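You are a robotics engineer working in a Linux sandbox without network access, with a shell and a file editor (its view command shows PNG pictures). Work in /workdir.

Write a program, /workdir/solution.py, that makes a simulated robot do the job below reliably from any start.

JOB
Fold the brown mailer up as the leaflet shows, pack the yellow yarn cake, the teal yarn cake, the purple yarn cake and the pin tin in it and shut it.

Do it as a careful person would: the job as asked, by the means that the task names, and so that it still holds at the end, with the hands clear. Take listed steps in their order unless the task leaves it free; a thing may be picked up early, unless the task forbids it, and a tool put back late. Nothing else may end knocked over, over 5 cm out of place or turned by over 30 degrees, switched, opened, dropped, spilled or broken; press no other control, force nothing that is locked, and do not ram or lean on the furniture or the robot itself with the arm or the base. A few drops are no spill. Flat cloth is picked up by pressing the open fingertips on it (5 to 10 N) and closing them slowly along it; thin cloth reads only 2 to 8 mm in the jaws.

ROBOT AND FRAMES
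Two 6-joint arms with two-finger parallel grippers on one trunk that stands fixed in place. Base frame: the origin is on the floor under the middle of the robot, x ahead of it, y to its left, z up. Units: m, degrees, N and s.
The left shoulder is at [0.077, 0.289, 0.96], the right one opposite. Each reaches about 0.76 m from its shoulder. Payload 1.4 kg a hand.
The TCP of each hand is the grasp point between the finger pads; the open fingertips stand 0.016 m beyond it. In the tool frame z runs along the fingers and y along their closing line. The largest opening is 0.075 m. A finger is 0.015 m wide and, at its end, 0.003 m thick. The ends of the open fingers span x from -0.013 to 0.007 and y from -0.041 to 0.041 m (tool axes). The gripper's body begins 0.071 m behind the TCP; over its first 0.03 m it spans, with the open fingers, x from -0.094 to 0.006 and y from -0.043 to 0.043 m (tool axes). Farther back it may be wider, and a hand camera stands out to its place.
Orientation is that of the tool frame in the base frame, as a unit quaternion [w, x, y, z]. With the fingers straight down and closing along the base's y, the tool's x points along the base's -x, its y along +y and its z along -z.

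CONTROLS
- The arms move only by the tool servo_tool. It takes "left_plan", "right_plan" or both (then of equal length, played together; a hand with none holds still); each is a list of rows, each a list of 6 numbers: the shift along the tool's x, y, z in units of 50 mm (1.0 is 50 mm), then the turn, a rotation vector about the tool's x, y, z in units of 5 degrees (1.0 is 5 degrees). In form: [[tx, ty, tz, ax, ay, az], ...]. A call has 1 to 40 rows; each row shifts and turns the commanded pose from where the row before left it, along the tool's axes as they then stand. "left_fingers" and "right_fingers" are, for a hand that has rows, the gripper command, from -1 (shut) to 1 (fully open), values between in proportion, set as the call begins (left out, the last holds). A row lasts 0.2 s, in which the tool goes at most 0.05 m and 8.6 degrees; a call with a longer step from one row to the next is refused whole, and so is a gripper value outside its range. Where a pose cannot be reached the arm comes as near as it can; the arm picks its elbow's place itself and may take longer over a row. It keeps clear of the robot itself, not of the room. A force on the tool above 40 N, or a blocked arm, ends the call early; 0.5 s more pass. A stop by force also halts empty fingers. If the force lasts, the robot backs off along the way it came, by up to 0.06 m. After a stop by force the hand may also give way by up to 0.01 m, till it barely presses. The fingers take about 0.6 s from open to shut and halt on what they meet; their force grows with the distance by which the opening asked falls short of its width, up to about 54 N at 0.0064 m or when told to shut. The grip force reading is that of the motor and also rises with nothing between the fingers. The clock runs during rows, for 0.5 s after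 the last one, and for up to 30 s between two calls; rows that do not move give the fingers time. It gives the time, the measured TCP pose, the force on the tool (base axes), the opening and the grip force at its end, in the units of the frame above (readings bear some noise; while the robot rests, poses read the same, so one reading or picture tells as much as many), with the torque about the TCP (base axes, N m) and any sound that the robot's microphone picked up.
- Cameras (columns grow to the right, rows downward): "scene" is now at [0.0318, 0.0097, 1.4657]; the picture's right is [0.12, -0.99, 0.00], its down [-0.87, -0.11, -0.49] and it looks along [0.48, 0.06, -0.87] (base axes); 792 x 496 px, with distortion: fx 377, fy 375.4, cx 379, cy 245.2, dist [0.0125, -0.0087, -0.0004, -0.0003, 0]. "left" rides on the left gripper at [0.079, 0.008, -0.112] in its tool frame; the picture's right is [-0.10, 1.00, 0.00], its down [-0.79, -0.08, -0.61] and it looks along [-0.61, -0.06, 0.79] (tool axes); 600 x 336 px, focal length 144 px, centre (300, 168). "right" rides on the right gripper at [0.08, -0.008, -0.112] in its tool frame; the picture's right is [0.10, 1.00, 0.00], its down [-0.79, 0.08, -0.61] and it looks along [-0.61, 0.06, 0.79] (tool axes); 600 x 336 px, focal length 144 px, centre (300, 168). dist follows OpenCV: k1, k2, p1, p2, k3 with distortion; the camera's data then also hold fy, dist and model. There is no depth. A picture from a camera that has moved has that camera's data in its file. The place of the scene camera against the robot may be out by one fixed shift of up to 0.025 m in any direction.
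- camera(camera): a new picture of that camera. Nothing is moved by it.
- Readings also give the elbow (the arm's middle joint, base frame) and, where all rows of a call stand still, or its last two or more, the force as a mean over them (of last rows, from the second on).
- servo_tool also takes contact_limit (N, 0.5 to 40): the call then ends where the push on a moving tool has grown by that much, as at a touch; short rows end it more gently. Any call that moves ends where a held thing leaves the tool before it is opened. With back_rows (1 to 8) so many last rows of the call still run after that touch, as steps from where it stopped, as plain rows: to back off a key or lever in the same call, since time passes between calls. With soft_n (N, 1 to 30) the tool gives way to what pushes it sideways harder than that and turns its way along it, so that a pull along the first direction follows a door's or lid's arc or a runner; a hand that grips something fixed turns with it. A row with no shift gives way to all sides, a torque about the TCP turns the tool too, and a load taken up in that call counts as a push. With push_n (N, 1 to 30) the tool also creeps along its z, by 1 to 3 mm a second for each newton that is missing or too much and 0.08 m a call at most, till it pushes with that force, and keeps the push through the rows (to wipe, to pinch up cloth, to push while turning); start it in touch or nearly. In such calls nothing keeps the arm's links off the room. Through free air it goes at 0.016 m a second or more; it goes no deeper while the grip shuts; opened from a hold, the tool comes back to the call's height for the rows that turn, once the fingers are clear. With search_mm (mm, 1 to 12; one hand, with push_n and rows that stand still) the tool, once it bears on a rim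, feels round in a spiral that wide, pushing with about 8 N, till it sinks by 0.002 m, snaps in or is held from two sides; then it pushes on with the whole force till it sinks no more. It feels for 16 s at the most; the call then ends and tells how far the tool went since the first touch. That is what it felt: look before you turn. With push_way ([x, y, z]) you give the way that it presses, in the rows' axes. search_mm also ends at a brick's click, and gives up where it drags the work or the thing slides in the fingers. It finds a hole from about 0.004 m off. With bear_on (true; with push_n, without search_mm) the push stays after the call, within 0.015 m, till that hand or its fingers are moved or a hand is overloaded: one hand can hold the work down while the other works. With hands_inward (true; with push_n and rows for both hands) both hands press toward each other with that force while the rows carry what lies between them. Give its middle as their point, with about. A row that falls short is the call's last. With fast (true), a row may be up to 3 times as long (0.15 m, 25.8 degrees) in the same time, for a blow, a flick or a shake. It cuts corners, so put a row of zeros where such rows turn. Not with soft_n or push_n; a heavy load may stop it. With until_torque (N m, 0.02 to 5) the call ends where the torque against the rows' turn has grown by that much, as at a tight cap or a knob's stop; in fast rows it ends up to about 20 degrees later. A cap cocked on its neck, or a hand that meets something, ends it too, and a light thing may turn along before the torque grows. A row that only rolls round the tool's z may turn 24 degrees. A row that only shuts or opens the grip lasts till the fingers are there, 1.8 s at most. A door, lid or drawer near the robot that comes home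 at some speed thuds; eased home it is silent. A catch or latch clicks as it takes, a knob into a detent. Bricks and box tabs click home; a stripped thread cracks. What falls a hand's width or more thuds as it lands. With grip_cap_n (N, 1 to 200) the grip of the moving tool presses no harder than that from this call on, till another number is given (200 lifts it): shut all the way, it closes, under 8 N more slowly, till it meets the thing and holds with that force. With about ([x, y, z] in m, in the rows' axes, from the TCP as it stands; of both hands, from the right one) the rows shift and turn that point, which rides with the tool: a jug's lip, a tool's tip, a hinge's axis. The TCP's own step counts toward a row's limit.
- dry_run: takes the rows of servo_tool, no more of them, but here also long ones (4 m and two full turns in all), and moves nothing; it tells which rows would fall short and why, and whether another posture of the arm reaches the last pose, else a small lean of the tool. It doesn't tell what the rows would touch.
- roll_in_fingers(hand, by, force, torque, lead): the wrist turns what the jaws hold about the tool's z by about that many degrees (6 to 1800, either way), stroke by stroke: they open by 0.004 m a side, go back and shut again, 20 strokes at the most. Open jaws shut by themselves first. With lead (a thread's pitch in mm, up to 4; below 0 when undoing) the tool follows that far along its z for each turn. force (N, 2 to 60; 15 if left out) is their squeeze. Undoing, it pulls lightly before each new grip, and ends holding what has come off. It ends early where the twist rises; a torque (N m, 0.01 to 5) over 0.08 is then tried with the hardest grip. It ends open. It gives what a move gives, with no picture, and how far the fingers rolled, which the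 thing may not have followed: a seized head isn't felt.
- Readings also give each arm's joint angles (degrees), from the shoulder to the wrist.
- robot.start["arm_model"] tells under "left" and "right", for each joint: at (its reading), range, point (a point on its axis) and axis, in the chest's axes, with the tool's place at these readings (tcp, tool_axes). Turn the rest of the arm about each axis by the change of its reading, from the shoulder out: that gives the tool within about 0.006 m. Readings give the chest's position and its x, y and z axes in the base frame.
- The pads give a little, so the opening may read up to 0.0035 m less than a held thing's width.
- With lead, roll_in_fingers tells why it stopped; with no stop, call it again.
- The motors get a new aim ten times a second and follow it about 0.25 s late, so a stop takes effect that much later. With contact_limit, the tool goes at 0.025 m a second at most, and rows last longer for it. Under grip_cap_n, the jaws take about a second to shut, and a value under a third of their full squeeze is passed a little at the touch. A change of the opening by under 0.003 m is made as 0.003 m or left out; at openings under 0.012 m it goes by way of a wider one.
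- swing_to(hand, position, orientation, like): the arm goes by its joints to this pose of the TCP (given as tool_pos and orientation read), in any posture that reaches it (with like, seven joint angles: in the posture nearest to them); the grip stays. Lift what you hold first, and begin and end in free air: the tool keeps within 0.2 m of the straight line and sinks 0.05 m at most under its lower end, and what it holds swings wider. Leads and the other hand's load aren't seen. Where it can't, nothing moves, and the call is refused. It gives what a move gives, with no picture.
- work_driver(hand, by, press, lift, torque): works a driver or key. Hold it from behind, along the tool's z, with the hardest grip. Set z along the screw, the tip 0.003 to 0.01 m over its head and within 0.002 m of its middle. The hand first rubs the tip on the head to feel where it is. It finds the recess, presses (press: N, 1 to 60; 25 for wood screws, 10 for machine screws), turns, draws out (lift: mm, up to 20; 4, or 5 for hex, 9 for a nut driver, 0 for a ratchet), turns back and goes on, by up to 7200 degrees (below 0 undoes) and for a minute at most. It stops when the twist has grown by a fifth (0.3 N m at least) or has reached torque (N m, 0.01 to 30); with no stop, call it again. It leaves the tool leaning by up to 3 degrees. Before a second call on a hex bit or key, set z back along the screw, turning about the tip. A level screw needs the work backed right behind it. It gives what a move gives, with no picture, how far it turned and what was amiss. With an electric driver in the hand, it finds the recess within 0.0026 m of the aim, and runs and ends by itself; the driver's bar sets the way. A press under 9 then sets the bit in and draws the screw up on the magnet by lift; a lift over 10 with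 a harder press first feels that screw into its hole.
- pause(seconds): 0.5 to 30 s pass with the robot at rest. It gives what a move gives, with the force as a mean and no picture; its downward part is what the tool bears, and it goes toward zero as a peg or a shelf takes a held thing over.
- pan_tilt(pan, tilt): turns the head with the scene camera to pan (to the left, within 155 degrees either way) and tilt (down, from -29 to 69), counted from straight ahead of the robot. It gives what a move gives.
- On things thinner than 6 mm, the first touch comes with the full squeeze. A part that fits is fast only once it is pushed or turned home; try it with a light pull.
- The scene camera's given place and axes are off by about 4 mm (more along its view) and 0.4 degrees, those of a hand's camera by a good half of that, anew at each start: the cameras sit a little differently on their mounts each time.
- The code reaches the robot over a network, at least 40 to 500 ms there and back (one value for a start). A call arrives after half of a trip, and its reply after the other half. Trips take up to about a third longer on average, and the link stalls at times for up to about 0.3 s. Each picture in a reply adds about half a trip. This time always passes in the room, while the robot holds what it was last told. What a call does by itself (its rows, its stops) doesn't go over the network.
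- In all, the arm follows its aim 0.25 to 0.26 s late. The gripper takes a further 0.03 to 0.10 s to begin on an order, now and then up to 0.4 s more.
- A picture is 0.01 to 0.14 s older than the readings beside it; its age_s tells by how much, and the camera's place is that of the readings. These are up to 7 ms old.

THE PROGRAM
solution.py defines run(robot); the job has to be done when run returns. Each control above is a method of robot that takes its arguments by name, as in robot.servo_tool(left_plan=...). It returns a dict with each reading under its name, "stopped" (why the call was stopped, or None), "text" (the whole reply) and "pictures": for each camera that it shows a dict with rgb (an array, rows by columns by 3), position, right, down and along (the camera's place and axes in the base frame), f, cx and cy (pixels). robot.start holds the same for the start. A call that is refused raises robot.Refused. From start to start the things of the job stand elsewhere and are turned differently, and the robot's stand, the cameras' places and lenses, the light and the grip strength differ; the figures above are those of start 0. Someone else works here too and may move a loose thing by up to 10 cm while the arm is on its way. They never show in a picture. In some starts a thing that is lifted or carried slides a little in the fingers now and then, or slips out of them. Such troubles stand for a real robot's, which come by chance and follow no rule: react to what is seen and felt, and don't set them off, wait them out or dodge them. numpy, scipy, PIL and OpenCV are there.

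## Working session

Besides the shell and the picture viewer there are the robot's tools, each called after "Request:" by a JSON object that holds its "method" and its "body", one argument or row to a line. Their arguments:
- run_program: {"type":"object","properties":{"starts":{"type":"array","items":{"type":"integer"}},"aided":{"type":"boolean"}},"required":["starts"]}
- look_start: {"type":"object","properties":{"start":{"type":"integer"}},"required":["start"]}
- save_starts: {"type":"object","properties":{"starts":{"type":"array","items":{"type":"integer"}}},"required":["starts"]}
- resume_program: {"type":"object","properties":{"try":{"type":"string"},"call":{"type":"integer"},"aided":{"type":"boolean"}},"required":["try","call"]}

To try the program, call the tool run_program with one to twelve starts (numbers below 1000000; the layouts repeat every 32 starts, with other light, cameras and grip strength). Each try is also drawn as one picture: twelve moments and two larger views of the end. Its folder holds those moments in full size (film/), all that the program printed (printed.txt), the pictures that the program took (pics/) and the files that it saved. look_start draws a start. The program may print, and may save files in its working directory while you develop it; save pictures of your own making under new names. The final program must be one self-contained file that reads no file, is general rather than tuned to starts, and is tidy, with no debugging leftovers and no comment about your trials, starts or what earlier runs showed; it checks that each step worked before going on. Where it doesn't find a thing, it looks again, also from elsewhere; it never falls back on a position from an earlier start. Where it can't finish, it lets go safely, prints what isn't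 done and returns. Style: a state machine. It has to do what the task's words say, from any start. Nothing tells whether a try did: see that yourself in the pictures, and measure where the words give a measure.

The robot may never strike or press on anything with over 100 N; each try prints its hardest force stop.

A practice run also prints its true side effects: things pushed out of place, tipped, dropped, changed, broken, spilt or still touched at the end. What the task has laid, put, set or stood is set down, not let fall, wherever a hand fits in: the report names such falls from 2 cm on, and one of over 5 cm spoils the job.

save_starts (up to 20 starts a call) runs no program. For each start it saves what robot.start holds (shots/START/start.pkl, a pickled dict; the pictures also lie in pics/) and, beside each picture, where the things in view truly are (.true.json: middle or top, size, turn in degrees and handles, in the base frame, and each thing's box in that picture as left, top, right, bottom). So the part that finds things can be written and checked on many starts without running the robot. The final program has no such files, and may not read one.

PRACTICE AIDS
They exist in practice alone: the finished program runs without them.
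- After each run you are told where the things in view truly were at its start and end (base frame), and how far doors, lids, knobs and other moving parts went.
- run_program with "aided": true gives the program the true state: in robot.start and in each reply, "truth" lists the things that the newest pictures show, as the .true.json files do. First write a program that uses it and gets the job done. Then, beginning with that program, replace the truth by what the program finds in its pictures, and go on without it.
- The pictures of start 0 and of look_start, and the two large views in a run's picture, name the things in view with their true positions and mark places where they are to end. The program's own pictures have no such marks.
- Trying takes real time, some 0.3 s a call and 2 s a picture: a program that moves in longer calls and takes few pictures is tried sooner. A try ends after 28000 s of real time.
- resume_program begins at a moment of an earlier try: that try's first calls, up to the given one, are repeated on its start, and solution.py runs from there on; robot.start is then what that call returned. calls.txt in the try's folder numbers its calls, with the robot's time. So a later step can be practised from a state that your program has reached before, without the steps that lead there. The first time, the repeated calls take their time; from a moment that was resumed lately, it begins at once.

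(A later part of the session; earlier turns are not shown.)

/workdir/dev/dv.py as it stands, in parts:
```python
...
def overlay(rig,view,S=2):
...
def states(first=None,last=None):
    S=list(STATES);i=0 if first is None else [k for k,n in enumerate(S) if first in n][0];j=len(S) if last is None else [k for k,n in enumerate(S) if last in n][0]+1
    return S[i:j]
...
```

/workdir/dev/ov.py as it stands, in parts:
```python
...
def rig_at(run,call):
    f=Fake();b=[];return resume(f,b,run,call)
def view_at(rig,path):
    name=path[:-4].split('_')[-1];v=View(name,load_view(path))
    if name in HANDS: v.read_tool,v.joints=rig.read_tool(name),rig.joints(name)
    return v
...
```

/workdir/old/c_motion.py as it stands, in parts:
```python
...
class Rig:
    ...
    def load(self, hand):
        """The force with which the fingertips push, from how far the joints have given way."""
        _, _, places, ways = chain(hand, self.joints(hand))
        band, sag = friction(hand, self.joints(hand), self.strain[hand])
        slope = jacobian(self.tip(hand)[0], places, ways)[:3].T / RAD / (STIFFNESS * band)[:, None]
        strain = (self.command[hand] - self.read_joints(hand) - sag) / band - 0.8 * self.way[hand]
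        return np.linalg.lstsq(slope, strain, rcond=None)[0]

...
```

```bash
cd /workdir; cat src/g_pack.py src/h_lid.py src/i_run.py; cat dev/dv.py dev/ov.py dev/t10.py dev/t13.py dev/mont.py; cat dev/build.sh dev/devsol.sh
```

```text
# ---------------------------------------------------------------- packing

SLOTS = [(20, 57), (-3, 19), (20, -19), (-3, -57)]  # a zigzag that leaves room for the wings and the tuck flap


def pack(rig):
    """Put the thing that stands farthest to the left, or lies astray in the tray, into the tray's next free place."""
    site, slot = rig.site, SLOTS[len(rig.site.packed)]
    locate(rig, *set(THINGS) - set(site.packed))
    name = max(site.things, key=lambda name: (in_tray(rig, site.things[name]), site.things[name][1]))
    if not best_grip(rig, nearer_hand(site.things[name]), name, site.things[name]):
        put_aside(rig, name, lambda points: apart(points, rig.belief["box"], ROOMS[LOCKED]))
    hand, astray = nearer_hand(site.things[name]), in_tray(rig, site.things[name])
    grip = take(rig, hand, name)
    goal, short = (tray_grip(rig, hand, name, (slot[0], slot[1] - gap)) for gap in (0, 5 * bool(site.packed)))
    entry = placed(rig, around(sided(hand, -25, 205, 0), name, stance(hand, LEAN, 90, 90)))[0][:2]
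    way = [above(grip, 40)] if astray else low_way(rig, entry) + [(entry[0] + UP * 72, goal[1])]
    haul(rig, way + [above(short, 64)], step=20)
    rig.settle([hand], 1.5, 2)
    haul(rig, above(short, 3), step=8, hold=0)
    set_down(rig, goal, 7)
    rig.move({hand: (rig.goal[hand][0] + sided(hand, -30, 40, 40), goal[1])}, step=20, hold=0)
    park(rig, hand)
    del site.things[name]
    look(rig)
    foot = find_thing(rig.seen, rig.belief, site, name, rig.belief["box"], (130, 160))
    if foot is not None and np.linalg.norm(np.ravel(seen_from(rig.belief["box"], [foot])) - slot) > 12:
        site.things[name] = foot
        raise Failure(f"the {name} did not come to stand in its place")
    site.packed.append(name)


# ---------------------------------------------------------------- the lid

TRAY = {"front": 90, "back": 90, **{f"{hand} {name}": 90 for hand in HANDS
                                    for name in ("front ear", "back ear", "outer", "rim", "inner")}}
WING_PATH = (-20, 0, 30, 60, 90, 120, 157, 120, 95, 62)
STRADDLE = 36  # the opening in which the fingers keep the tuck flap folded under the lid


def tuck_aim(hand, lid, tuck, tilt, opening, finger, rest, radius=33, lean=38):
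    """The aim at which the front (-1) or rear (1) fingertip holds the tuck flap, pushing towards the lid's hinge."""
    corner = on_panel({**TRAY, "lid": lid, "tuck": tuck}, "tuck", 211.5 + radius, 0, 0)
    axes = ry(-tilt) @ stance(hand, lean, 90, 90)
    place = corner + 6.5 * axes[:, 0] * np.sign(axes[2, 0]) - ry(-tilt)[:, 0] * finger * opening / 2
    push = spring(STIFF["tuck"], tuck, rest) / (radius * np.sin(max(tuck, 40) * RAD)) * unit(vec(54, 0, 54.6) - corner)
    return place + sided(hand, 0, 10, 0), axes, push + ry(-lid) @ vec(-spring(STIFF["lid"], lid) / 100, 0, 0)


def tuck_pinch(hand, lid, tuck):
    return tuck_aim(hand, lid, tuck, min(lid + tuck, 72), CARD, 1, 0, 24, 46)[:2]


def pinch_tuck(rig, hand):
    angles = rig.belief.angles()
    grip = tuck_pinch(hand, angles["back"] + angles["lid"] - 90, angles["tuck"])
    pinch(rig, hand, above(grip, 50), grip, 40, 200)


def fold_wing(rig, hand):
    """Fold a wing of the upright lid forward while the other hand holds the lid by its tuck flap."""
    holder = OTHER[hand]
    pinch_tuck(rig, holder)
    work(rig, holder, (*tuck_pinch(holder, 0, 0), -6 * UP), least=3)
    first, last = vec(56, 88, 0), vec(53, 55, -35)
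    aims = [bend(TRAY, hand + " wing", angle, 170, SIDE[hand] * 119,
                 stance(hand, *first + (last - first) * np.clip(angle / 90, 0, 1)), rest=0 if i < 7 else 80)
            for i, angle in enumerate(WING_PATH)]
    push_flap(rig, hand, [(4, 40, 0)], aims, 9, closely=True)
    park(rig, hand)
    let_go(rig, holder)
    check_crease(rig, hand + " wing", 86, 91, 60, 20)


def crease_tuck(rig, hand):
    """Turn the pinched flap as far as the wrist goes and lean the lid back under it; then set the lid upright again."""
    def folding(lid, tuck):
        pull = spring(STIFF["tuck"], tuck) + spring(STIFF["lid"], -lid)
        return *tuck_pinch(hand, lid, tuck), ry(-lid) @ vec(pull / 104, 0, -2)

    hold_side(rig, OTHER[hand])
    pinch_tuck(rig, hand)
    work(rig, hand, [folding(*stage) for stage in ((0, 30), (0, 55), (-8, 78), (-24, 96), (-40, 112))], step=10, hold=25)
    work(rig, hand, [tuck_pinch(hand, *stage) for stage in ((-20, 80), (0, 62), (12, 58), (24, 48))], step=10, hold=8)
    work(rig, hand, tuck_pinch(hand, 4, 60), step=10)
    place, axes = rig.goal[hand]
    rig.move({hand: (place, axes)}, {hand: 30}, hold=3)
    rig.move({hand: [(place - axes[:, 2] * 50, axes), (place - axes[:, 2] * 50 + UP * 45, axes)]}, step=15)
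    park(rig, hand)
    let_go(rig, OTHER[hand])
    tuck = look_from_side(rig, *({"lid": 0, "tuck": tuck} for tuck in (62, 35, 5)))["tuck"]
    if tuck < 50:
        raise Failure(f"the tuck flap stands at {tuck:.0f} degrees only")


def lid_aim(hand, lid, tilt, opening, force):
    """The aim at which the rear fingertip presses the lid down."""
    corner = on_panel({**TRAY, "lid": lid}, "lid", 178, SIDE[hand] * 10, 0)
    axes = ry(-tilt) @ stance(hand, 38, 90, 90)
    return corner + 6.5 * axes[:, 0] * np.sign(axes[2, 0]) - ry(-tilt)[:, 0] * opening / 2, axes, -force * UP


def lid_angle(rig):
    """Look how far the lid is down."""
    guesses = ({"lid": lid, "tuck": tuck} for lid, tuck in ((90, 90), (68, 103), (45, 68), (22, 68), (2, 64)))
    return look_from_side(rig, *guesses)["lid"]


def press_lid(rig, hand, opening):
    """Press on the lid, harder if it sticks, until it is down; hold it there to set its crease."""
    for force in (8, 14, 20):
        work(rig, hand, lid_aim(hand, 91, -6, opening, force), least=3)
        rig.reading = rig.robot.pause(seconds=7)
        if rig.miss(hand)[2] > -2:
            break
    work(rig, hand, lid_aim(hand, 90, -6, opening, 0), least=3)
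    lift_off(rig, hand)
    park(rig, hand)


def lower_lid(rig, hand, start):
    """Bring the straddled lid down step by step, pressing harder while its wings rub on the walls."""
    push = 1.5
    for lid in (*np.linspace(start, 73, 7)[1:], 73, 73, 73):
        work(rig, hand, (*tuck_aim(hand, lid, 118, lid - 28, STRADDLE, -1, 62)[:2], -push * UP), step=8, least=2, hold=0)
        lag = -rig.miss(hand)[2]
        push = np.clip(push + (lag - 2) / 3, 1.5, 9)
        if lid == 73 and lag < 5:
            break
    if lag > 10:
        raise Failure("the lid does not go down")


def tuck_in(rig, hand):
    """Roll the tuck flap under between the fingers, lower it behind the front wall and let it spring against it."""
    rest = lid_angle(rig)
    if rest > 55 and rig.shape["tuck"] > 84:
        return
    if rest > 32:
        raise Failure("the lid hangs too low for the fingers to roll its tuck flap under")
    upright = rest < 12
    if upright:
        arrange(rig, LOCKED)
        hold_side(rig, OTHER[hand])
    first = tuck_aim(hand, rest, 50, rest - 10, 46, -1, 62)
    work(rig, hand, above(first, 60), 46, step=30)
    work(rig, hand, first, step=8)
    rig.settle([hand], 1, 3)
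    for lid, tuck, tilt in ((6, 65, -12), (7, 80, -14), (7, 97, -17), (8, 114, -20)):
        work(rig, hand, tuck_aim(hand, rest + lid, tuck, rest + tilt, 46, -1, 62), step=6)
    last = tuck_aim(hand, rest + 9, 116, rest - 20, STRADDLE, -1, 62)
    work(rig, hand, last, STRADDLE, hold=3)
    work(rig, hand, (*last[:2], -UP), least=3)
    if upright:
        let_go(rig, OTHER[hand])
    lower_lid(rig, hand, rest + 10)
    for lid, tilt, opening in ((79, 36, STRADDLE), (82, 20, 37), (84, 0, 39), (88, -6, 54)):
        work(rig, hand, lid_aim(hand, lid, tilt, opening, 6), opening, step=8)
    press_lid(rig, hand, 54)
    if lid_angle(rig) < 55 or rig.shape["tuck"] < 84:
        raise Failure("the tuck flap did not go in behind the front wall")


def shut_lid(rig, hand):
    """Press the lid again if it still stands proud of the walls."""
    if rig.shape["lid"] < 85:
        touch = lid_aim(hand, rig.shape["lid"], -6, 0, 0)
        work(rig, hand, above(touch, 40), 0, step=30)
        work(rig, hand, touch, step=8)
        press_lid(rig, hand, 0)
        if lid_angle(rig) < 85:
            raise Failure(f"the lid stands at {rig.shape['lid']:.0f} degrees only")


# ---------------------------------------------------------------- the state machine

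STATES = {  # for each state: the stage whose work place it needs, its action and the action's arguments
    "find the blank": (None, survey),
    "gauge the arms": (None, calibrate),
    "gauge the arms at the work place": (FLAT, calibrate),
    "lift the lid's edge": (FLAT, pry_flap, "right", "wing", 15),
    "lift the right edge": (FLAT, pry_flap, "right", "inner", 19),
    "lift the left edge": (FLAT, pry_flap, "left", "inner", 19),
    "lift the front edge": (FLAT, lift_front),
    "raise the back wall": (FLAT, raise_back),
    "raise the front wall": (RAISED, raise_front),
    "fold the right ears in": (RAISED, fold_ears, "right"),
    "fold the left ears in": (RAISED, fold_ears, "left"),
    "raise the left wall": (RAISED, raise_side, "left", 76),
    "raise the right wall": (RAISED, raise_side, "right", 88),
    "roll the right wall over": (RAISED, roll_side, "right", True),
    "roll the left wall over": (LOCKED, roll_side, "left", False),
    **{f"pack the {count} thing": (LOCKED, pack) for count in ("first", "second", "third", "fourth")},
    "fold the left wing": (LOCKED, fold_wing, "left"),
    "fold the right wing": (LOCKED, fold_wing, "right"),
    "fold the tuck flap": (LOCKED, crease_tuck, "left"),
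    "tuck the lid in": (None, tuck_in, "left"),
    "press the lid shut": (None, shut_lid, "left"),
}
TRIES = 4


def withdraw(rig):
    """Put down what is carried, take all push off, let go and park both hands."""
    if rig.carried and holds(rig, rig.carried[0]):
        hand, _, grip = rig.carried
        rig.goal[hand] = rig.tip(hand)
        haul(rig, [above(rig.tip(hand), 15), above(grip, max(40, rig.tip(hand)[0][2] - grip[0][2]))], step=15)
        set_down(rig, grip)
    rig.carried = None
    for hand in HANDS:
        if np.linalg.norm(rig.tip(hand)[0] - parking(hand)[0]) > 30:
            rig.goal[hand] = rig.tip(hand)
            let_go(rig, hand, min(75, rig.width(hand) + 20))


def play(rig, todo):
    """Go through the states in order; one that fails is entered again once the hands are clear."""
    failures = 0
    while todo and failures < TRIES:
        stage, action, *arguments = STATES[todo[0]]
        try:
            if failures:
                withdraw(rig)
            if stage is not None:
                arrange(rig, stage)
            action(rig, *arguments)
            todo, failures = todo[1:], 0
        except (Failure, rig.robot.Refused) as trouble:
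            print(f"Could not {todo[0]}: {trouble}")
            failures += 1
    if todo:
        try:
            withdraw(rig)
        except (Failure, rig.robot.Refused) as trouble:
            print(f"Could not take the hands away: {trouble}")
        print("Not done: " + "; ".join(todo))
    else:
        print("The mailer is folded, packed and shut.")


def run(robot):
    play(Rig(robot), list(STATES))
import sys,glob,pickle,time,os
for _f in sorted(glob.glob('/workdir/src/*.py')): exec(compile(open(_f).read(),_f,'exec'))
np.set_printoptions(precision=1,suppress=True,linewidth=200)
TN={'front wall':'front','back wall':'back','lid':'lid','tuck flap':'tuck'}
for a in HANDS: TN.update({a+' outer wall':a+' outer',a+' wall top':a+' rim',a+' inner wall':a+' inner',a+' front ear':a+' front ear',a+' back ear':a+' back ear',a+' lid wing':a+' wing'})
SHORT={n:(n if ' ' not in n else n[0].upper()+''.join(w[0] for w in n.split()[1:])) for n in CREASES}
class Spy:
    """wraps robot; keeps truth"""
    def __init__(s,robot):
        s.r=robot;s.start=robot.start;s.Refused=robot.Refused;s.T={};s.ang={};s.fresh={};s.n=0;s.note(robot.start)
    def note(s,r):
        tr=r.get('truth') or []
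        if isinstance(tr,dict): tr=tr['things']
        if tr: s.fresh={}
        for t in tr:
            n=t['name'].replace('brown mailer ','');s.T[n]=t
            if n in TN: s.ang[TN[n]]=s.fresh[TN[n]]=t['now']
        ex=[l for l in r['text'].split('\n') if l and not l.startswith(('time','left_','right_','chest','head','left joints','right joints','truth','camera','picture','stops so'))]
        if (ex or r['stopped']) and not r.get('pictures'): print(f'   ![{s.n}]',r['stopped'],[e[:160] for e in ex])
    def __getattr__(s,k):
        f=getattr(s.r,k)
        def g(**kw):
            r=f(**kw);s.n+=1;s.note(r);return r
        return g
    def box(s):
        t=s.T['brown mailer'];return vec(t['centre'][0]*1000,t['centre'][1]*1000,wrap(t['yaw']+90))
    def say(s):
        t=s.T['brown mailer']
        said=s.__dict__.setdefault('said',{});new=[n for n in CREASES if n in s.fresh and abs(s.fresh[n]-said.get(n,0))>.9];said.update({n:s.fresh[n] for n in new})
        return f"box{s.box()}"+(f" t{t['tilt']} " if t['tilt'] else ' ')+' '.join(f'{SHORT[n]}:{s.fresh[n]:.0f}' for n in new)
def overlay(rig,view,S=2):
    b=rig.belief;pose=b.camera_on_box(view)
    im=cv2.resize(view.rgb,None,fx=S,fy=S,interpolation=cv2.INTER_CUBIC).clip(0,255).astype(np.uint8)
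    for n,(Q,o) in panel_frames(b.angles()).items():
        W=clip_near(np.c_[PANELS[n][3],np.full(len(PANELS[n][3]),1.5)]@Q.T+o,pose)
        if len(W): cv2.polylines(im,[np.round(((view.project(W,pose)+.5)*S-.5)*8).astype(np.int32)],True,(0,0,255),1,cv2.LINE_AA,3)
    if hasattr(b,'last'):
        for p in b.last['targets']: cv2.circle(im,tuple(np.round((p+.5)*S-.5).astype(int)),1,(0,255,0),-1)
    return im
def W(rig,p,R):
    o,F=rig.belief.box();return o+F@np.array(p,float),F@R
def peek(rig,tag='',cam='scene'):
    v=rig.view(cam);print(f'[{rig.robot.n}] {tag}',rig.robot.say());return v
exec('class _L:\n'+open('/workdir/dev/load.txt').read());Rig.load=_L.load
def br(rig,h,tag,off=0):
    o,F=rig.belief.box();p,R=rig.tip(h);g=rig.goal[h]
    print(f"{tag} {h[0]}{F.T@(p+R[:,1]*off-o)} d{np.round(F.T@(p-g[0]))} L{F.T@rig.load(h)} w{rig.width(h):.1f}",end=' | ')

def ang_(rig,tag,*names):
    rig.view('scene');print(f'[{rig.robot.n}]',tag,{SHORT[n]:rig.robot.fresh.get(n) for n in names},rig.robot.box())

def true_box(rig):
    rig.belief.reset(WHERE['box'],rig.robot.box(),[1,1,.3])
def A(rig,tag='',cam='scene'):
    rig.view(cam);print(f'[{rig.robot.n}]',tag,rig.robot.say())

import atexit
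SNAPS={}
def snap(rig):
    if isinstance(rig.robot,Spy):
        d={k:v for k,v in rig.__dict__.items() if k not in('robot','belief','seen','width')};d['site']=d.get('site') and d['site'].__dict__
        d['reading']={k:v for k,v in d['reading'].items() if k not in('pictures','truth')}
        SNAPS[rig.robot.n]=pickle.dumps((rig.robot.n,rig.robot.T,rig.robot.ang,d,{k:v for k,v in rig.belief.__dict__.items() if k!='last'}))
def _hook(name):
    f=getattr(Rig,name)
    def g(self,*a,**k):
        snap(self);return f(self,*a,**k)
    setattr(Rig,name,g)
for _n in('move','view','settle'): _hook(_n)
def dev(f):
    def run(robot):
        box=[]
        try: f(robot,box)
        except Failure as e: print('FAILURE',e)
        finally:
            if box and sys.exc_info()[0] is None: snap(box[0]);print('END call',box[0].robot.n)
            pickle.dump(SNAPS,open('states.pkl','wb'))
    return run
def resume(robot,box,run,call):
    n,T,ang,d,b=pickle.loads(pickle.load(open(glob.glob(f'/workdir/runs/{run:03d}_*/states.pkl')[0] if isinstance(run,int) else f'/workdir/runs/{run}/states.pkl','rb'))[call])
    robot.start=d['reading']
    spy=Spy(robot);spy.n=n;spy.T=T;spy.ang=ang
    rig=Rig(spy);rig.__dict__.update(d);rig.belief.__dict__.update(b);box.append(rig)
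    if 'shape' not in d: rig.shape={n:a for n,a in rig.belief.angles().items() if a>10}
    if 'locked' not in d: rig.locked={n for n,a in rig.shape.items() if a in(89,90)} if rig.shape.get('right rim')==90 else set()
    if rig.site: site=Site.__new__(Site);site.__dict__.update(rig.site);rig.site=site
    if rig.site: site.places=Site(site.table,(site.front,site.right),(site.corner,rotvec(site.axes)[2])).places
    return rig

LOG=[]
def log(*a): LOG.append(' '.join(map(str,a)));open('log.txt','w').write('\n'.join(LOG)+'\n')
_print=print
def print(*a,**k):
    if os.getcwd().startswith("/workdir") and not os.path.basename(os.getcwd())[:3].isdigit() and sys.argv[0].endswith(".py") and "dev" in sys.argv[0]: return _print(*a,**k)
    log(*a)
    if str(a[0]).startswith(('Could','Not done','The mailer','END','FAIL')) : _print(*a,**k)
_look=look
def look(rig,*g,**k):
    out=_look(rig,*g,**k);s=rig.robot
    if isinstance(s,Spy) and s.T:
        e=rig.belief['box']-s.box();e[2]=wrap(e[2]);said=s.__dict__.setdefault('said2',{})
        new=[n for n in CREASES if n in s.fresh and (abs(s.fresh[n]-said.get(n,(0,0))[0])>1.5 or abs(out[n]-said.get(n,(0,0))[1])>2.5)]
        said.update({n:(s.fresh[n],out[n]) for n in new})
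        hid=[n for n in CREASES if n not in s.fresh and abs(out[n]-said.get(n,(0,0))[1])>2.5];said.update({n:(said.get(n,(0,0))[0],out[n]) for n in hid})
        log(f"  [{s.n}] box{s.box()} e{e}",*[f'{SHORT[n]}:{s.fresh[n]:.0f}/{out[n]:.0f}' for n in new],*[f'{SHORT[n]}:?/{out[n]:.0f}' for n in hid])
    return out
def _wrap(name,f):
    def g(rig,*a):
        snap(rig);log(f'[{rig.robot.n}] t{rig.reading["time"]:.0f} >> {name}');f(rig,*a)
    return g
for _k,(_n,_f,*_a) in STATES.items(): STATES[_k]=(_n,_wrap(_k,_f),*_a)
_take=take
def take(rig,hand,name,lean=LEAN):
    g=_take(rig,hand,name,lean);s=rig.robot
    log(f'  [{s.n}] took {name} {hand} w{rig.width(hand):.1f} at',rig.site.things[name][:2],'e',(rig.site.things[name][:2]-vec(*s.T[name]['centre'][:2])*1000) if name in s.T else '');return g
_slide=slide
def slide(rig,leg):
    log(f'  [{rig.robot.n}] slide',leg[0],leg[-1]);_slide(rig,leg)
_tow=tow
def tow(rig,leg):
    log(f'  [{rig.robot.n}] tow',leg[0],leg[-1]);_tow(rig,leg)
def states(first=None,last=None):
    S=list(STATES);i=0 if first is None else [k for k,n in enumerate(S) if first in n][0];j=len(S) if last is None else [k for k,n in enumerate(S) if last in n][0]+1
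    return S[i:j]
def fresh(robot,box):
    rig=Rig(Spy(robot));box.append(rig);return rig
_lfs=look_from_side
def look_from_side(rig,*g):
    out=_lfs(rig,*g);log(f'  [{rig.robot.n}] side',{k:(round(out[k]),rig.robot.ang.get(k)) for k in g[0]});return out

_pack=pack
def _packlog(rig):
    _pack(rig);n=rig.site.packed[-1];s=rig.robot
    if n in s.T: log('   packed',n,np.ravel(seen_from(s.box(),[vec(*s.T[n]['centre'])*1000])),s.T[n].get('tilt'))
for _k in STATES:
    if _k.startswith('pack'): STATES[_k]=(STATES[_k][0],_wrap(_k,_packlog))

_pry=pry
def pry(rig,hand,*a):
    ws=[];_w=work
    def w(*a,**k):
        _w(*a,**k);ws.append(f"{rig.width(hand):.1f}:{rig.reading[hand+'_finger_force']:.0f}")
    globals()['work']=w
    try: h=_pry(rig,hand,*a)
    finally: globals()['work']=_w
    ws=ws[3:6]
    log('   pry held',h,ws);return h

def resumes(robot,box,*cases):
    for run,call,*rest in cases:
        d=pickle.loads(pickle.load(open(f'/workdir/runs/{run}/states.pkl','rb'))[call])[3]
        if abs(d['reading']['time']-robot.start['time'])<3: return resume(robot,box,run,call),rest
    raise Failure('no such case %s'%robot.start['time'])
_lower=lower_lid
def lower_lid(rig,hand,start):
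    _w=work;out=[]
    def w(*a,**k):
        _w(*a,**k);out.append(f'{-rig.push[hand][2]:.0f}:{-rig.miss(hand)[2]:.0f}')
    globals()['work']=w
    try: _lower(rig,hand,start)
    finally: globals()['work']=_w;log('   lower',*out)
exec(open('/workdir/dev/ck.py').read())
import json
from PIL import Image
def load_view(path):
    d=json.load(open(path[:-4]+'.json'));d['rgb']=np.array(Image.open(path).convert('RGB'));return d
class Fake:
    start=None;Refused=Exception
def rig_at(run,call):
    f=Fake();b=[];return resume(f,b,run,call)
def view_at(rig,path):
    name=path[:-4].split('_')[-1];v=View(name,load_view(path))
    if name in HANDS: v.read_tool,v.joints=rig.read_tool(name),rig.joints(name)
    return v
def topdown(v,pose,S=0.25,z=720,X=(900,100),Y=(750,-650)):
    xs,ys=np.meshgrid(np.arange(X[0],X[1],-1/S),np.arange(Y[0],Y[1],-1/S),indexing='ij')
    uv=v.project(np.stack([xs,ys,0*xs+z],-1),pose).astype(np.float32)
    return cv2.remap(v.rgb,uv[...,0],uv[...,1],cv2.INTER_LINEAR).astype(np.uint8)
exec(open('/workdir/dev/ov.py').read())
run=sys.argv[1];a,b=int(sys.argv[2]),int(sys.argv[3])
S=pickle.load(open(f'runs/{run}/states.pkl','rb'))
for c in range(a,b+1):
    if c not in S: continue
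    r=rig_at(run,c);o,F=r.belief.box()
    print(c,*[f"{h[0]}{F.T@(r.tip(h)[0]-o)} m{F.T@r.miss(h) if r.goal[h] else ''} F{F.T@r.push[h][:3]} ft{vec(*r.reading[h+'_ft_force'])} w{r.width(h):.1f} q{np.round(r.joints(h))}" for h in HANDS if r.tip(h)[0][2]<935])
exec(open('/workdir/dev/ov.py').read())
import re
for run in sys.argv[1:]:
    S=pickle.load(open(f'runs/{run}/states.pkl','rb'));L=open(f'runs/{run}/log.txt').read().split('\n')
    for i,l in enumerate(L):
        if '>> lift' in l and 'pry' in L[i+1]:
            c0=int(re.match(r'\[(\d+)',l)[1]);out=[];h='left' if 'left edge' in l else 'right'
            for c in range(c0,c0+13):
                if c not in S: continue
                r=rig_at(run,c)
                if r.push[h][2]>-6: continue
                o,F=r.belief.box();p,R=r.tip(h);w=r.width(h);outw=F@(vec(-1,0,0) if 'front' in l else sided(h,0,1,0))
                cl=R[:,1]*np.sign(R[:,1]@outw)
                out.append(f"roll{np.arcsin(cl[2])/RAD:5.1f} pin{(p-cl*w/2-o)[2]:4.1f} out{(p+cl*w/2-o)[2]:4.1f} w{w:4.1f} f{r.reading[h+'_finger_force']:4.1f}")
            print(l[-16:],L[i+1][12],' | '.join(out))
import sys,glob,os
from PIL import Image, ImageDraw
# usage: mont.py run cols scale [crop l,t,r,b] names...
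runs=sorted(glob.glob('/workdir/runs/*'),key=lambda p:int(os.path.basename(p).split('_')[0]))
run=runs[int(sys.argv[1])] if sys.argv[1].startswith('-') else glob.glob(f'/workdir/runs/{int(sys.argv[1]):03d}_*')[0]
cols=int(sys.argv[2]);sc=float(sys.argv[3]);names=sys.argv[4:];crop=None
if ',' in names[0]: crop=tuple(map(int,names[0].split(',')));names=names[1:]
fs=[]
for n in names:
    sl=slice(None)
    if ':' in n:
        n,*a=n.split(':'); sl=slice(*[int(x) if x else None for x in a])
    fs+=sorted(glob.glob(f'{run}/pics/*{n}*.png'),key=lambda p:int(os.path.basename(p).split('_')[0]))[sl]
ims=[]
for f in fs:
    im=Image.open(f).convert('RGB')
    if crop and ('scene' in f or not any('scene' in g for g in fs)): im=im.crop(crop)
    k=sc if not ims or 'scene' in f else ims[0].width/im.width;im=im.resize((int(im.width*k),int(im.height*k)),Image.LANCZOS); ImageDraw.Draw(im).text((3,3),os.path.basename(f)[:-4],fill=(255,0,0)); ims.append(im)
w=max(i.width for i in ims);h=max(i.height for i in ims)
M=Image.new('RGB',(w*min(cols,len(ims)),h*((len(ims)+cols-1)//cols)))
for i,im in enumerate(ims): M.paste(im,(i%cols*w,i//cols*h))
M.save('/workdir/dev/m.png'); print(run,M.size,len(ims))
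#!/bin/sh
cd /workdir; cat src/*.py > solution.py; python3 -m py_compile solution.py && python3 -m pyflakes solution.py 2>/dev/null; wc -l solution.py; cp solution.py old/build_$(date +%H%M).py
#!/bin/sh
cat > /workdir/solution.py <<'E2'
exec(open('/workdir/dev/dv.py').read())
@dev
def run(robot,box):
    play(fresh(robot,box),states())
E2
```

```bash
cd /workdir; cat runs/122_start159/log.txt | cut -c1-220; ls runs/122_start159/pics | tr '\n' ' ' | cut -c1-2000
```

```text
[0] t0 >> find the blank
[5] t4 >> gauge the arms
  [6] box[481. 110. -37.] e[-3.7 15.3  0.2]
  [33] box[481. 110. -37.] e[-5.3  3.4  0. ]
  [34] box[481. 110. -37.] e[-5.3  3.4  0. ]
  [39] took teal yarn cake right w41.1 at [ 421.2 -155.7] e [-3.8  3.3]
  [45] box[481. 110. -37.] e[-5.3  3.4  0. ]
  [49] took teal yarn cake left w41.1 at [399.1  15.4] e [-2.9  1.4]
  [55] box[481. 110. -37.] e[-5.3  3.4  0. ]
  [59] took yellow yarn cake right w41.1 at [ 504.3 -210.1] e [-2.7  3.9]
  [65] box[481. 110. -37.] e[-5.3  3.4  0. ]
  [70] took yellow yarn cake left w41.1 at [399.8  16.7] e [-2.2  0.7]
  [76] box[481. 110. -37.] e[-5.3  3.4  0. ]
  [76] slide [475.7 113.4 -37. ] [425. -20.   0.]
  [85] box[431.  -2.  -6.] e[-4.7  2.8 -0.2]
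  [85] slide [426.3   0.8  -6.2] [425. -20.   0.]
  [94] box[430. -22.  -1.] e[-4.6  3.6  0.1]
[94] t177 >> gauge the arms at the work place
  [95] box[430. -22.  -1.] e[-4.7  3.6  0.1]
  [122] box[430. -22.  -1.] e[-4.6  3.1  0.1]
  [123] box[430. -22.  -1.] e[-4.6  3.1  0.1]
[124] t224 >> lift the lid's edge
   pry held False ['39.1:6', '38.9:6', '37.6:0']
  [136] box[430. -22.  -1.] e[-4.7  2.5 -0.1]
Could not lift the lid's edge: the right wing stands at 2 degrees only
  [137] box[430. -22.  -1.] e[-4.8  2.5 -0.1] Rw:?/3
[137] t252 >> lift the lid's edge
   pry held True ['38.9:8', '38.9:9', '38.8:8']
  [148] box[431. -23.  -1.] e[-5.1  2.8 -0.1] Rw:?/14
  [149] box[431. -23.  -1.] e[-5.1  2.8 -0.1]
[149] t279 >> lift the right edge
   pry held True ['46.9:13', '46.9:12', '46.7:12']
  [162] box[431. -24.  -1.] e[-5.   3.2 -0.1] Ri:20/18
  [163] box[431. -24.  -1.] e[-5.1  3.1 -0. ]
[163] t306 >> lift the left edge
   pry held True ['46.6:13', '46.6:13', '46.4:12']
  [176] box[431. -22.  -1.] e[-5.3  2.8 -0.1] Li:20/18
  [177] box[431. -22.  -1.] e[-5.3  2.8 -0.1]
[177] t333 >> lift the front edge
  [189] box[436. -22.   1.] e[-5.3  2.4  0.3] Lfe:0/3 Rfe:0/4 front:?/23
  [190] box[436. -22.   1.] e[-5.2  2.4  0.3]
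[190] t374 >> raise the back wall
  [206] box[440. -18.   4.] e[-0.7  1.4 -0. ] front:26/38 Ro:0/6 Rbe:-0/-3 back:?/-5 lid:?/5
Could not raise the back wall: the back stands at -5 degrees only
  [207] box[440. -18.   4.] e[-0.5  1.5 -0. ]
  [207] slide [439.5 -16.5   4. ] [425. -20.   0.]
  [216] box[426. -23.   1.] e[-5.4  3.3  0.2] Ro:-0/1 Rbe:-0/3 front:?/24 back:?/7 Rw:?/17
[216] t453 >> raise the back wall
  [232] box[423. -24.   0.] e[-5.1  3.3 -0.4] Rbe:-1/1 Rw:20/19 back:?/76
  [233] box[423. -24.   0.] e[-5.2  3.2 -0.4]
  [233] slide [417.8 -20.8  -0.4] [390. -20.   0.]
  [242] box[403. -23.   0.] e[-5.5  2.5 -0. ] front:?/27 tuck:?/-3
[242] t532 >> raise the front wall
  [264] box[407. -24.   1.] e[-7.   2.8  0.6] Lfe:-1/-1 Rfe:-1/0 front:?/72 back:?/73 Lo:?/4
  [265] box[407. -24.   1.] e[-7.1  2.7  0.7] Lbe:?/-3
[265] t581 >> fold the right ears in
  [271] box[407. -22.   2.] e[-6.   1.7  0.6] front:86/87 back:76/74 lid:-1/2 Lbe:-1/0 Rfe:-1/-2
  [289] box[408. -23.   2.] e[-6.3  2.6 -0. ] Rfe:89/90 Rbe:84/85 front:?/73 back:?/68
  [290] box[408. -23.   2.] e[-6.1  2.5 -0.1]
  [290] tow [401.9 -20.5   1.9] [390. -20.   0.]
  [305] box[397. -23.  -1.] e[-1.8  2.9  0. ] Lo:0/-2 Lfe:-1/-4 front:?/68 back:?/72 Lbe:?/3
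[305] t677 >> fold the left ears in
  [311] box[403. -26.  -2.] e[-6.1  2.9  0.7] front:86/87 back:70/67 Rw:20/15 Lo:?/3 Lbe:?/-2
  [329] box[402. -26.  -1.] e[-6.2  3.   0.3] Lfe:92/90 Rw:20/18 front:?/76 Lbe:?/82 Lw:?/-3
  [330] box[402. -26.  -1.] e[-6.1  3.   0.3]
[330] t746 >> raise the left wall
  [338] box[403. -27.  -1.] e[-5.6  2.7  0.2] front:86/87 Rw:20/14
  [351] box[405. -26.  -1.] e[-6.2  2.4  0.8] Lo:44/44 Li:21/20 Rw:20/18 front:?/75
  [352] box[405. -26.  -1.] e[-6.1  2.5  0.7]
[352] t794 >> raise the right wall
  [358] box[407. -24.   0.] e[-6.   1.7  0.4] front:86/87 Lbe:83/83
  [371] box[410. -24.  -1.] e[-5.6  2.5  0.4] Ro:50/51 Ri:22/21 front:?/76
  [372] box[410. -24.  -1.] e[-5.3  2.6  0.4]
  [372] tow [404.7 -21.4  -0.6] [390. -20.   0.]
  [386] box[396. -23.   0.] e[-5.8  3.  -0.3]
[386] t869 >> roll the right wall over
  [394] box[396. -22.   3.] e[ 3.3  6.  -1.9] front:75/76 back:79/81 tuck:0/0 Lbe:86/90 Lw:0/0 Ro:?/43 Rr:?/5 Ri:?/25
  [423] box[385. -12.   0.] e[-6.1  2.3  0. ] Lo:41/41 Ro:52/52 Rr:40/44 Ri:73/67 Rw:14/16 back:?/76 Lbe:?/81
Could not roll the right wall over: the tabs of the right wall did not click into the floor
  [424] box[385. -12.   0.] e[-6.   2.4 -0. ]
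  [424] tow [379.   -9.6  -0. ] [390. -20.   0.]
  [436] box[394. -23.   0.] e[3.  2.1 0.1] Lo:41/38 Rr:40/47 back:?/82 lid:?/-3 tuck:?/-3
[436] t981 >> roll the right wall over
  [444] box[395. -22.   0.] e[5.1 2.9 0.7] back:73/80 Lo:41/42 Lbe:89/90
  [473] box[ 387. -110.  -42.] e[-3.8  2.5 -0.2] front:71/92 back:76/75 lid:0/1 Ro:42/96 Rr:37/90 Ri:71/90 Rbe:79/90 Lo:?/36 Lbe:?/84
Could not roll the right wall over: the tabs of the right wall did not click into the floor
  [474] box[ 387. -110.  -42.] e[-3.9  2.6 -0.2]
  [474] tow [ 383.1 -107.4  -42.2] [390. -20.   0.]
Could not roll the right wall over: the right hand did not get hold of the card
  [482] box[ 385. -108.  -43.] e[-5.7  4.4 -0.2] front:68/92 back:75/71 lid:0/4 Lo:?/40
  [482] tow [ 379.3 -103.6  -43.2] [390. -20.   0.]
Could not roll the right wall over: the right hand did not get hold of the card
Not done: roll the right wall over; roll the left wall over; pack the first thing; pack the second thing; pack the third thing; pack the fourth thing; fold the left wing; fold the right wing; fold the tuck flap; tuck the
END call 489
000_left.json 000_left.png 000_right.json 000_right.png 000_scene.json 000_scene.png 005_scene.json 005_scene.png 006_scene.json 006_scene.png 008_left.json 008_left.png 011_left.json 011_left.png 013_left.json 013_left.png 016_left.json 016_left.png 018_left.json 018_left.png 021_left.json 021_left.png 025_right.json 025_right.png 027_right.json 027_right.png 030_right.json 030_right.png 032_right.json 032_right.png 035_right.json 035_right.png 037_right.json 037_right.png 040_scene.json 040_scene.png 041_scene.json 041_scene.png 042_scene.json 042_scene.png 044_right.json 044_right.png 055_scene.json 055_scene.png 057_left.json 057_left.png 069_scene.json 069_scene.png 071_right.json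 071_right.png 082_scene.json 082_scene.png 084_left.json 084_left.png 096_scene.json 096_scene.png 107_scene.json 107_scene.png 117_scene.json 117_scene.png 118_scene.json 118_scene.png 120_left.json 120_left.png 122_left.json 122_left.png 125_left.json 125_left.png 127_left.json 127_left.png 129_left.json 129_left.png 132_left.json 132_left.png 135_right.json 135_right.png 137_right.json 137_right.png 140_right.json 140_right.png 142_right.json 142_right.png 144_right.json 144_right.png 146_right.json 146_right.png 149_scene.json 149_scene.png 150_scene.json 150_scene.png 151_scene.json 151_scene.png 165_scene.json 165_scene.png 166_scene.json 166_scene.png 178_scene.json 178_scene.png 179_scene.json 179_scene.png 193_scene.json 193_scene.png 194_scene.json 194_scene.png 208_scene.json 208_scene.png 209_scene.json 209_scene.png 222_scene.json 222_scene.png 223_scene.json 223_scene.png 241_scene.json 241_scene.png 242_scene.json 242_scene.png 251_scene.json 251_scene.png 269_scene.json 269_scene.png 270_scene.json 270_scene.png 279_scene.json 279_scene.png 302_scene.json 302_scene.png 303_scene.json 303_scene.png 309_scene.json 309_scene.png 328_scene.json 328_scene.png 329_scene.json 329_scene.png 344_scene.json 344_scene.png 350_scene.json 350_scene.png 369_scene.json 369_scene.png 
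```

```bash
cd /workdir; cat runs/122_start128/log.txt | cut -c1-200
```

```text
[0] t0 >> find the blank
[5] t5 >> gauge the arms
  [6] box[440. -56.  -3.] e[-17.6  -8.   -0.5]
  [33] box[440. -56.  -3.] e[-7.7  0.3 -0.3]
  [34] box[440. -56.  -3.] e[-7.8  0.3 -0.3]
  [39] took teal yarn cake right w41.3 at [ 391.4 -330.4] e [-8.6 -0.4]
  [45] box[440. -56.  -3.] e[-7.8  0.3 -0.3]
  [51] took pin tin left w41.3 at [504.7 217.6] e [-8.3 -0.4]
  [57] box[440. -56.  -3.] e[-7.8  0.3 -0.3]
  [62] took yellow yarn cake right w41.1 at [ 586.2 -328.5] e [-6.8 -0.5]
  [68] box[440. -56.  -3.] e[-7.7  0.2 -0.3]
  [68] slide [432.3 -55.8  -3.3] [425. -20.   0.]
  [77] box[434. -25.  -1.] e[-7.9 -0.4 -0. ]
[77] t133 >> gauge the arms at the work place
  [78] box[434. -25.  -1.] e[-8.  -0.4 -0. ]
  [105] box[434. -25.  -1.] e[-8.  -0.3 -0. ]
  [106] box[434. -25.  -1.] e[-8.  -0.3 -0. ]
[107] t183 >> lift the lid's edge
   pry held True ['39.8:10', '39.8:10', '39.5:9']
  [119] box[434. -26.  -1.] e[-7.5 -0.1 -0.2] Rw:?/12
  [120] box[434. -26.  -1.] e[-7.2 -0.  -0.2] Rfe:0/3
[120] t212 >> lift the right edge
   pry held True ['46.8:12', '46.8:13', '46.5:12']
  [131] box[434. -27.  -1.] e[-7.4 -0.1 -0. ] Ri:21/19
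  [132] box[434. -27.  -1.] e[-7.4 -0.2 -0. ]
[132] t237 >> lift the left edge
   pry held True ['47.3:14', '46.5:10', '46.3:9']
  [145] box[434. -26.  -1.] e[-7.9  0.1 -0.1] Li:21/18 Lfe:0/3
  [146] box[434. -26.  -1.] e[-8.1 -0.  -0.2]
[146] t265 >> lift the front edge
  [158] box[437. -25.   0.] e[-8.4  0.3  0.1] front:27/23
  [159] box[437. -25.   0.] e[-8.4  0.3  0.1]
[159] t308 >> raise the back wall
  [175] box[436. -24.   0.] e[-8.9  0.   0.1] Rw:16/17 back:?/76 lid:?/4
  [176] box[436. -24.   0.] e[-8.9 -0.   0.1]
  [176] slide [427.1 -24.    0.1] [390. -20.   0.]
  [185] box[406. -21.   0.] e[-8.5  0.5 -0.1] Lfe:0/-0 front:?/28 tuck:?/-3
[185] t389 >> raise the front wall
  [207] box[408. -20.   1.] e[-9.2  0.1  0.1] front:?/67 back:?/72
  [208] box[408. -20.   1.] e[-9.2 -0.   0.1] front:?/72 Lo:?/3
[208] t440 >> fold the right ears in
  [215] box[410. -20.   1.] e[-8.5 -0.9  0.7] front:86/87 back:75/73 Rfe:-1/-3
  [233] box[411. -21.   1.] e[-9.2 -0.5  0.4] Rfe:92/90 Rbe:85/87 front:?/74 back:?/68 Lw:?/-3
  [234] box[411. -21.   1.] e[-9.4 -0.5  0.4]
  [234] tow [401.6 -21.5   1.4] [390. -20.   0.]
  [249] box[402. -22.   0.] e[-3.7  1.  -0.6] Lo:1/-4 back:?/73 lid:?/-1 Lbe:?/5 Lw:?/1
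[249] t541 >> fold the left ears in
  [257] box[409. -21.  -1.] e[-9.4 -0.3  0.5] front:86/87 back:70/67 lid:-0/3 Rr:0/3 Rw:16/13 Lo:?/4 Lbe:?/-3 Lw:?/-3
  [275] box[409. -20.  -1.] e[-8.6 -0.5  0.8] Lfe:91/90 Rw:16/16 front:?/76 Lbe:?/85
  [276] box[409. -20.  -1.] e[-8.7 -0.5  0.8]
  [276] tow [400.3 -20.5  -0.2] [390. -20.   0.]
  [290] box[398. -18.   0.] e[-9.8 -0.4  0.1]
[290] t640 >> raise the left wall
  [298] box[401. -14.   0.] e[-8.8  0.2  0.1] front:85/87 Rw:16/14
  [311] box[400. -11.   0.] e[-9.3 -0.2  0.6] Lo:46/49 Li:22/19 front:?/76
  [312] box[400. -11.   0.] e[-9.5  0.   0.5] Ro:1/3
[312] t690 >> raise the right wall
  [318] box[402. -12.   1.] e[-9.   0.1 -0.1] front:86/87 Lbe:85/85
  [331] box[402. -12.   1.] e[-9.3  0.1 -0.6] Ro:50/53 Rr:1/-1 Ri:22/19 front:?/75
  [332] box[402. -12.   1.] e[-9.4  0.4 -0.7]
[332] t739 >> roll the right wall over
  [339] box[404. -14.   3.] e[-9.6  0.2  0.3] front:82/76 back:81/79 Lbe:87/90 Lw:0/0
   ![352] None ['heard: click, click']
  [363] box[395. -11.   4.] e[-8.2 -0.7  0. ] Lo:43/46 Ro:90/99 Rr:92/90 Ri:87/90 Rfe:90/99 Rbe:90/97 Rw:4/6 front:?/81 back:?/88 Lbe:?/86
  [364] box[395. -11.   4.] e[-8.1 -0.5  0. ] Ro:90/90 Rfe:90/90 Rbe:90/90 front:?/90 lid:?/1
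  [364] tow [386.9 -11.5   4. ] [403. -20.   0.]
  [373] box[412. -19.   0.] e[-7.8  0.3  0.2]
[373] t837 >> roll the left wall over
  [381] box[412. -19.   0.] e[-8.  -0.2  0.4] front:90/90 back:91/90
   ![393] None ['heard: click, click']
  [404] box[409. -19.  -1.] e[-7.8 -0.5  0.8] Lo:90/89 Lr:92/88 Li:?/90 Lbe:?/90
  [405] box[409. -19.  -1.] e[-7.6 -0.4  0.7]
[405] t912 >> pack the first thing
  [410] took purple yarn cake left w41.1 at [423.5 370.6] e [-6.5  1.6]
  [420] box[409. -19.  -1.] e[-8.1 -0.3  0.9] Lw:0/-4
   packed purple yarn cake [17.  56.3] 0
  [421] box[409. -19.  -1.] e[-8.1 -0.3  0.9]
[421] t943 >> pack the second thing
  [428] took pin tin left w41.3 at [538.2 232.7] e [-8.8 -0.3]
  [436] box[405. -19.   0.] e[-8.1  0.4  0.1]
   packed pin tin [ 0. 18.] 0
  [437] box[405. -19.   0.] e[-8.1  0.2  0.1]
  [437] tow [396.9 -18.8   0.1] [403. -20.   0.]
  [450] box[412. -22.   0.] e[-8.   0.2  0.1]
[450] t1001 >> pack the third thing
  [457] took teal yarn cake right w41.1 at [ 520.1 -358.3] e [-6.9 -0.3]
  [467] box[412. -22.   0.] e[-7.9  0.2  0.1] Li:87/90
   packed teal yarn cake [ 15. -15.] 0
  [468] box[412. -22.   0.] e[-8.   0.2  0.2]
[468] t1033 >> pack the fourth thing
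  [475] took yellow yarn cake right w41.1 at [ 589.5 -361.8] e [-5.5 -2.8]
  [485] box[409. -23.  -1.] e[-7.6  0.3 -0.4] Lw:0/-1
   packed yellow yarn cake [ -6.1 -49.1] 0
  [486] box[409. -23.  -1.] e[-7.8  0.3 -0.3]
[486] t1067 >> fold the left wing
  [516] box[414. -22.  -2.] e[-8.2  0.4  0.7] Lw:83/84 tuck:?/0
Could not fold the left wing: the left wing stands at 84 degrees only
  [517] box[414. -22.  -2.] e[-8.3  0.3  0.7]
[517] t1128 >> fold the left wing
  [549] box[416. -17.  -1.] e[-7.7  0.  -0.1] Lw:86/87
  [550] box[416. -17.  -1.] e[-7.8 -0.  -0.1]
[550] t1191 >> fold the right wing
  [581] box[424. -20.  -1.] e[-8.3  0.3  0.4] Rw:84/85
Could not fold the right wing: the right wing stands at 85 degrees only
  [582] box[424. -20.  -1.] e[-8.2  0.2  0.3]
  [582] tow [415.8 -19.8  -0.7] [403. -20.   0.]
  [593] box[412. -20.   0.] e[-7.9 -0.   0.3]
[593] t1278 >> fold the right wing
  [626] box[415. -21.   0.] e[-8.8  0.1  0.8] Rw:88/89
  [627] box[415. -21.   0.] e[-8.8  0.1  0.9]
[627] t1342 >> fold the tuck flap
  [635] box[414. -21.   1.] e[-8.9  0.2 -0.1] Ri:90/90
  [653] box[411. -19.   2.] e[-8.2  0.5 -0.2] Rr:89/90 tuck:?/63
  [656] side {'lid': (3, 0.9), 'tuck': (61, 62.4)}
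[656] t1411 >> tuck the lid in
  [657] box[411. -19.   2.] e[-8.1  0.4 -0.2]
  [660] side {'lid': (3, 0.9), 'tuck': (61, 62.4)}
  [661] box[411. -19.   2.] e[-8.   0.4 -0.2]
  [667] box[411. -19.   2.] e[-8.6  0.1 -0.1] tuck:62/61 Ri:92/90
   ![683] stopped in row 4 (left hand): the held thing left the tool; the commanded pose is now the measured one ['stopped in row 4 (left hand): the held thing left the tool; the commanded pose is now
   ![689] stopped in row 4 (left hand): the held thing left the tool; the commanded pose is now the measured one ['stopped in row 4 (left hand): the held thing left the tool; the commanded pose is now
   ![690] stopped in row 1 (left hand): the held thing left the tool; the commanded pose is now the measured one ['stopped in row 1 (left hand): the held thing left the tool; the commanded pose is now
   lower 2:4 2:4 3:3 3:-2 2:-4 2:-2
  [702] box[411. -16.   1.] e[-9.  -0.1  0.6] Lw:89/87 Rr:88/90 lid:?/87 tuck:?/90
  [706] side {'lid': (89, 91.4), 'tuck': (90, 88.1)}
[706] t1508 >> press the lid shut
The mailer is folded, packed and shut.
END call 706
```

```bash
cd /workdir; cat > dev/t14.py <<'E'
exec(open('/workdir/dev/ov.py').read())
# overlays: run, (call, pic) ...
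run=sys.argv[1];ims=[]
S=pickle.load(open(f'runs/{run}/states.pkl','rb'))
for a in sys.argv[2:]:
    c,p=a.split(':');c=int(c)
    r=rig_at(run,c);v=view_at(r,f'runs/{run}/pics/{int(p):03d}_scene.png')
    im=overlay(r,v,4)[440:1360,1000:2200]
    cv2.putText(im,a,(5,25),0,0.9,(255,0,0),2);ims.append(cv2.resize(im,None,fx=.75,fy=.75,interpolation=cv2.INTER_AREA))
while len(ims)%2: ims.append(0*ims[0])
Image.fromarray(np.vstack([np.hstack(ims[i:i+2]) for i in range(0,len(ims),2)])).save('dev/m.png')
E
python3 dev/t14.py 122_start159 386:426 394:434 436:477 444:485
```

```text
(no output)
```

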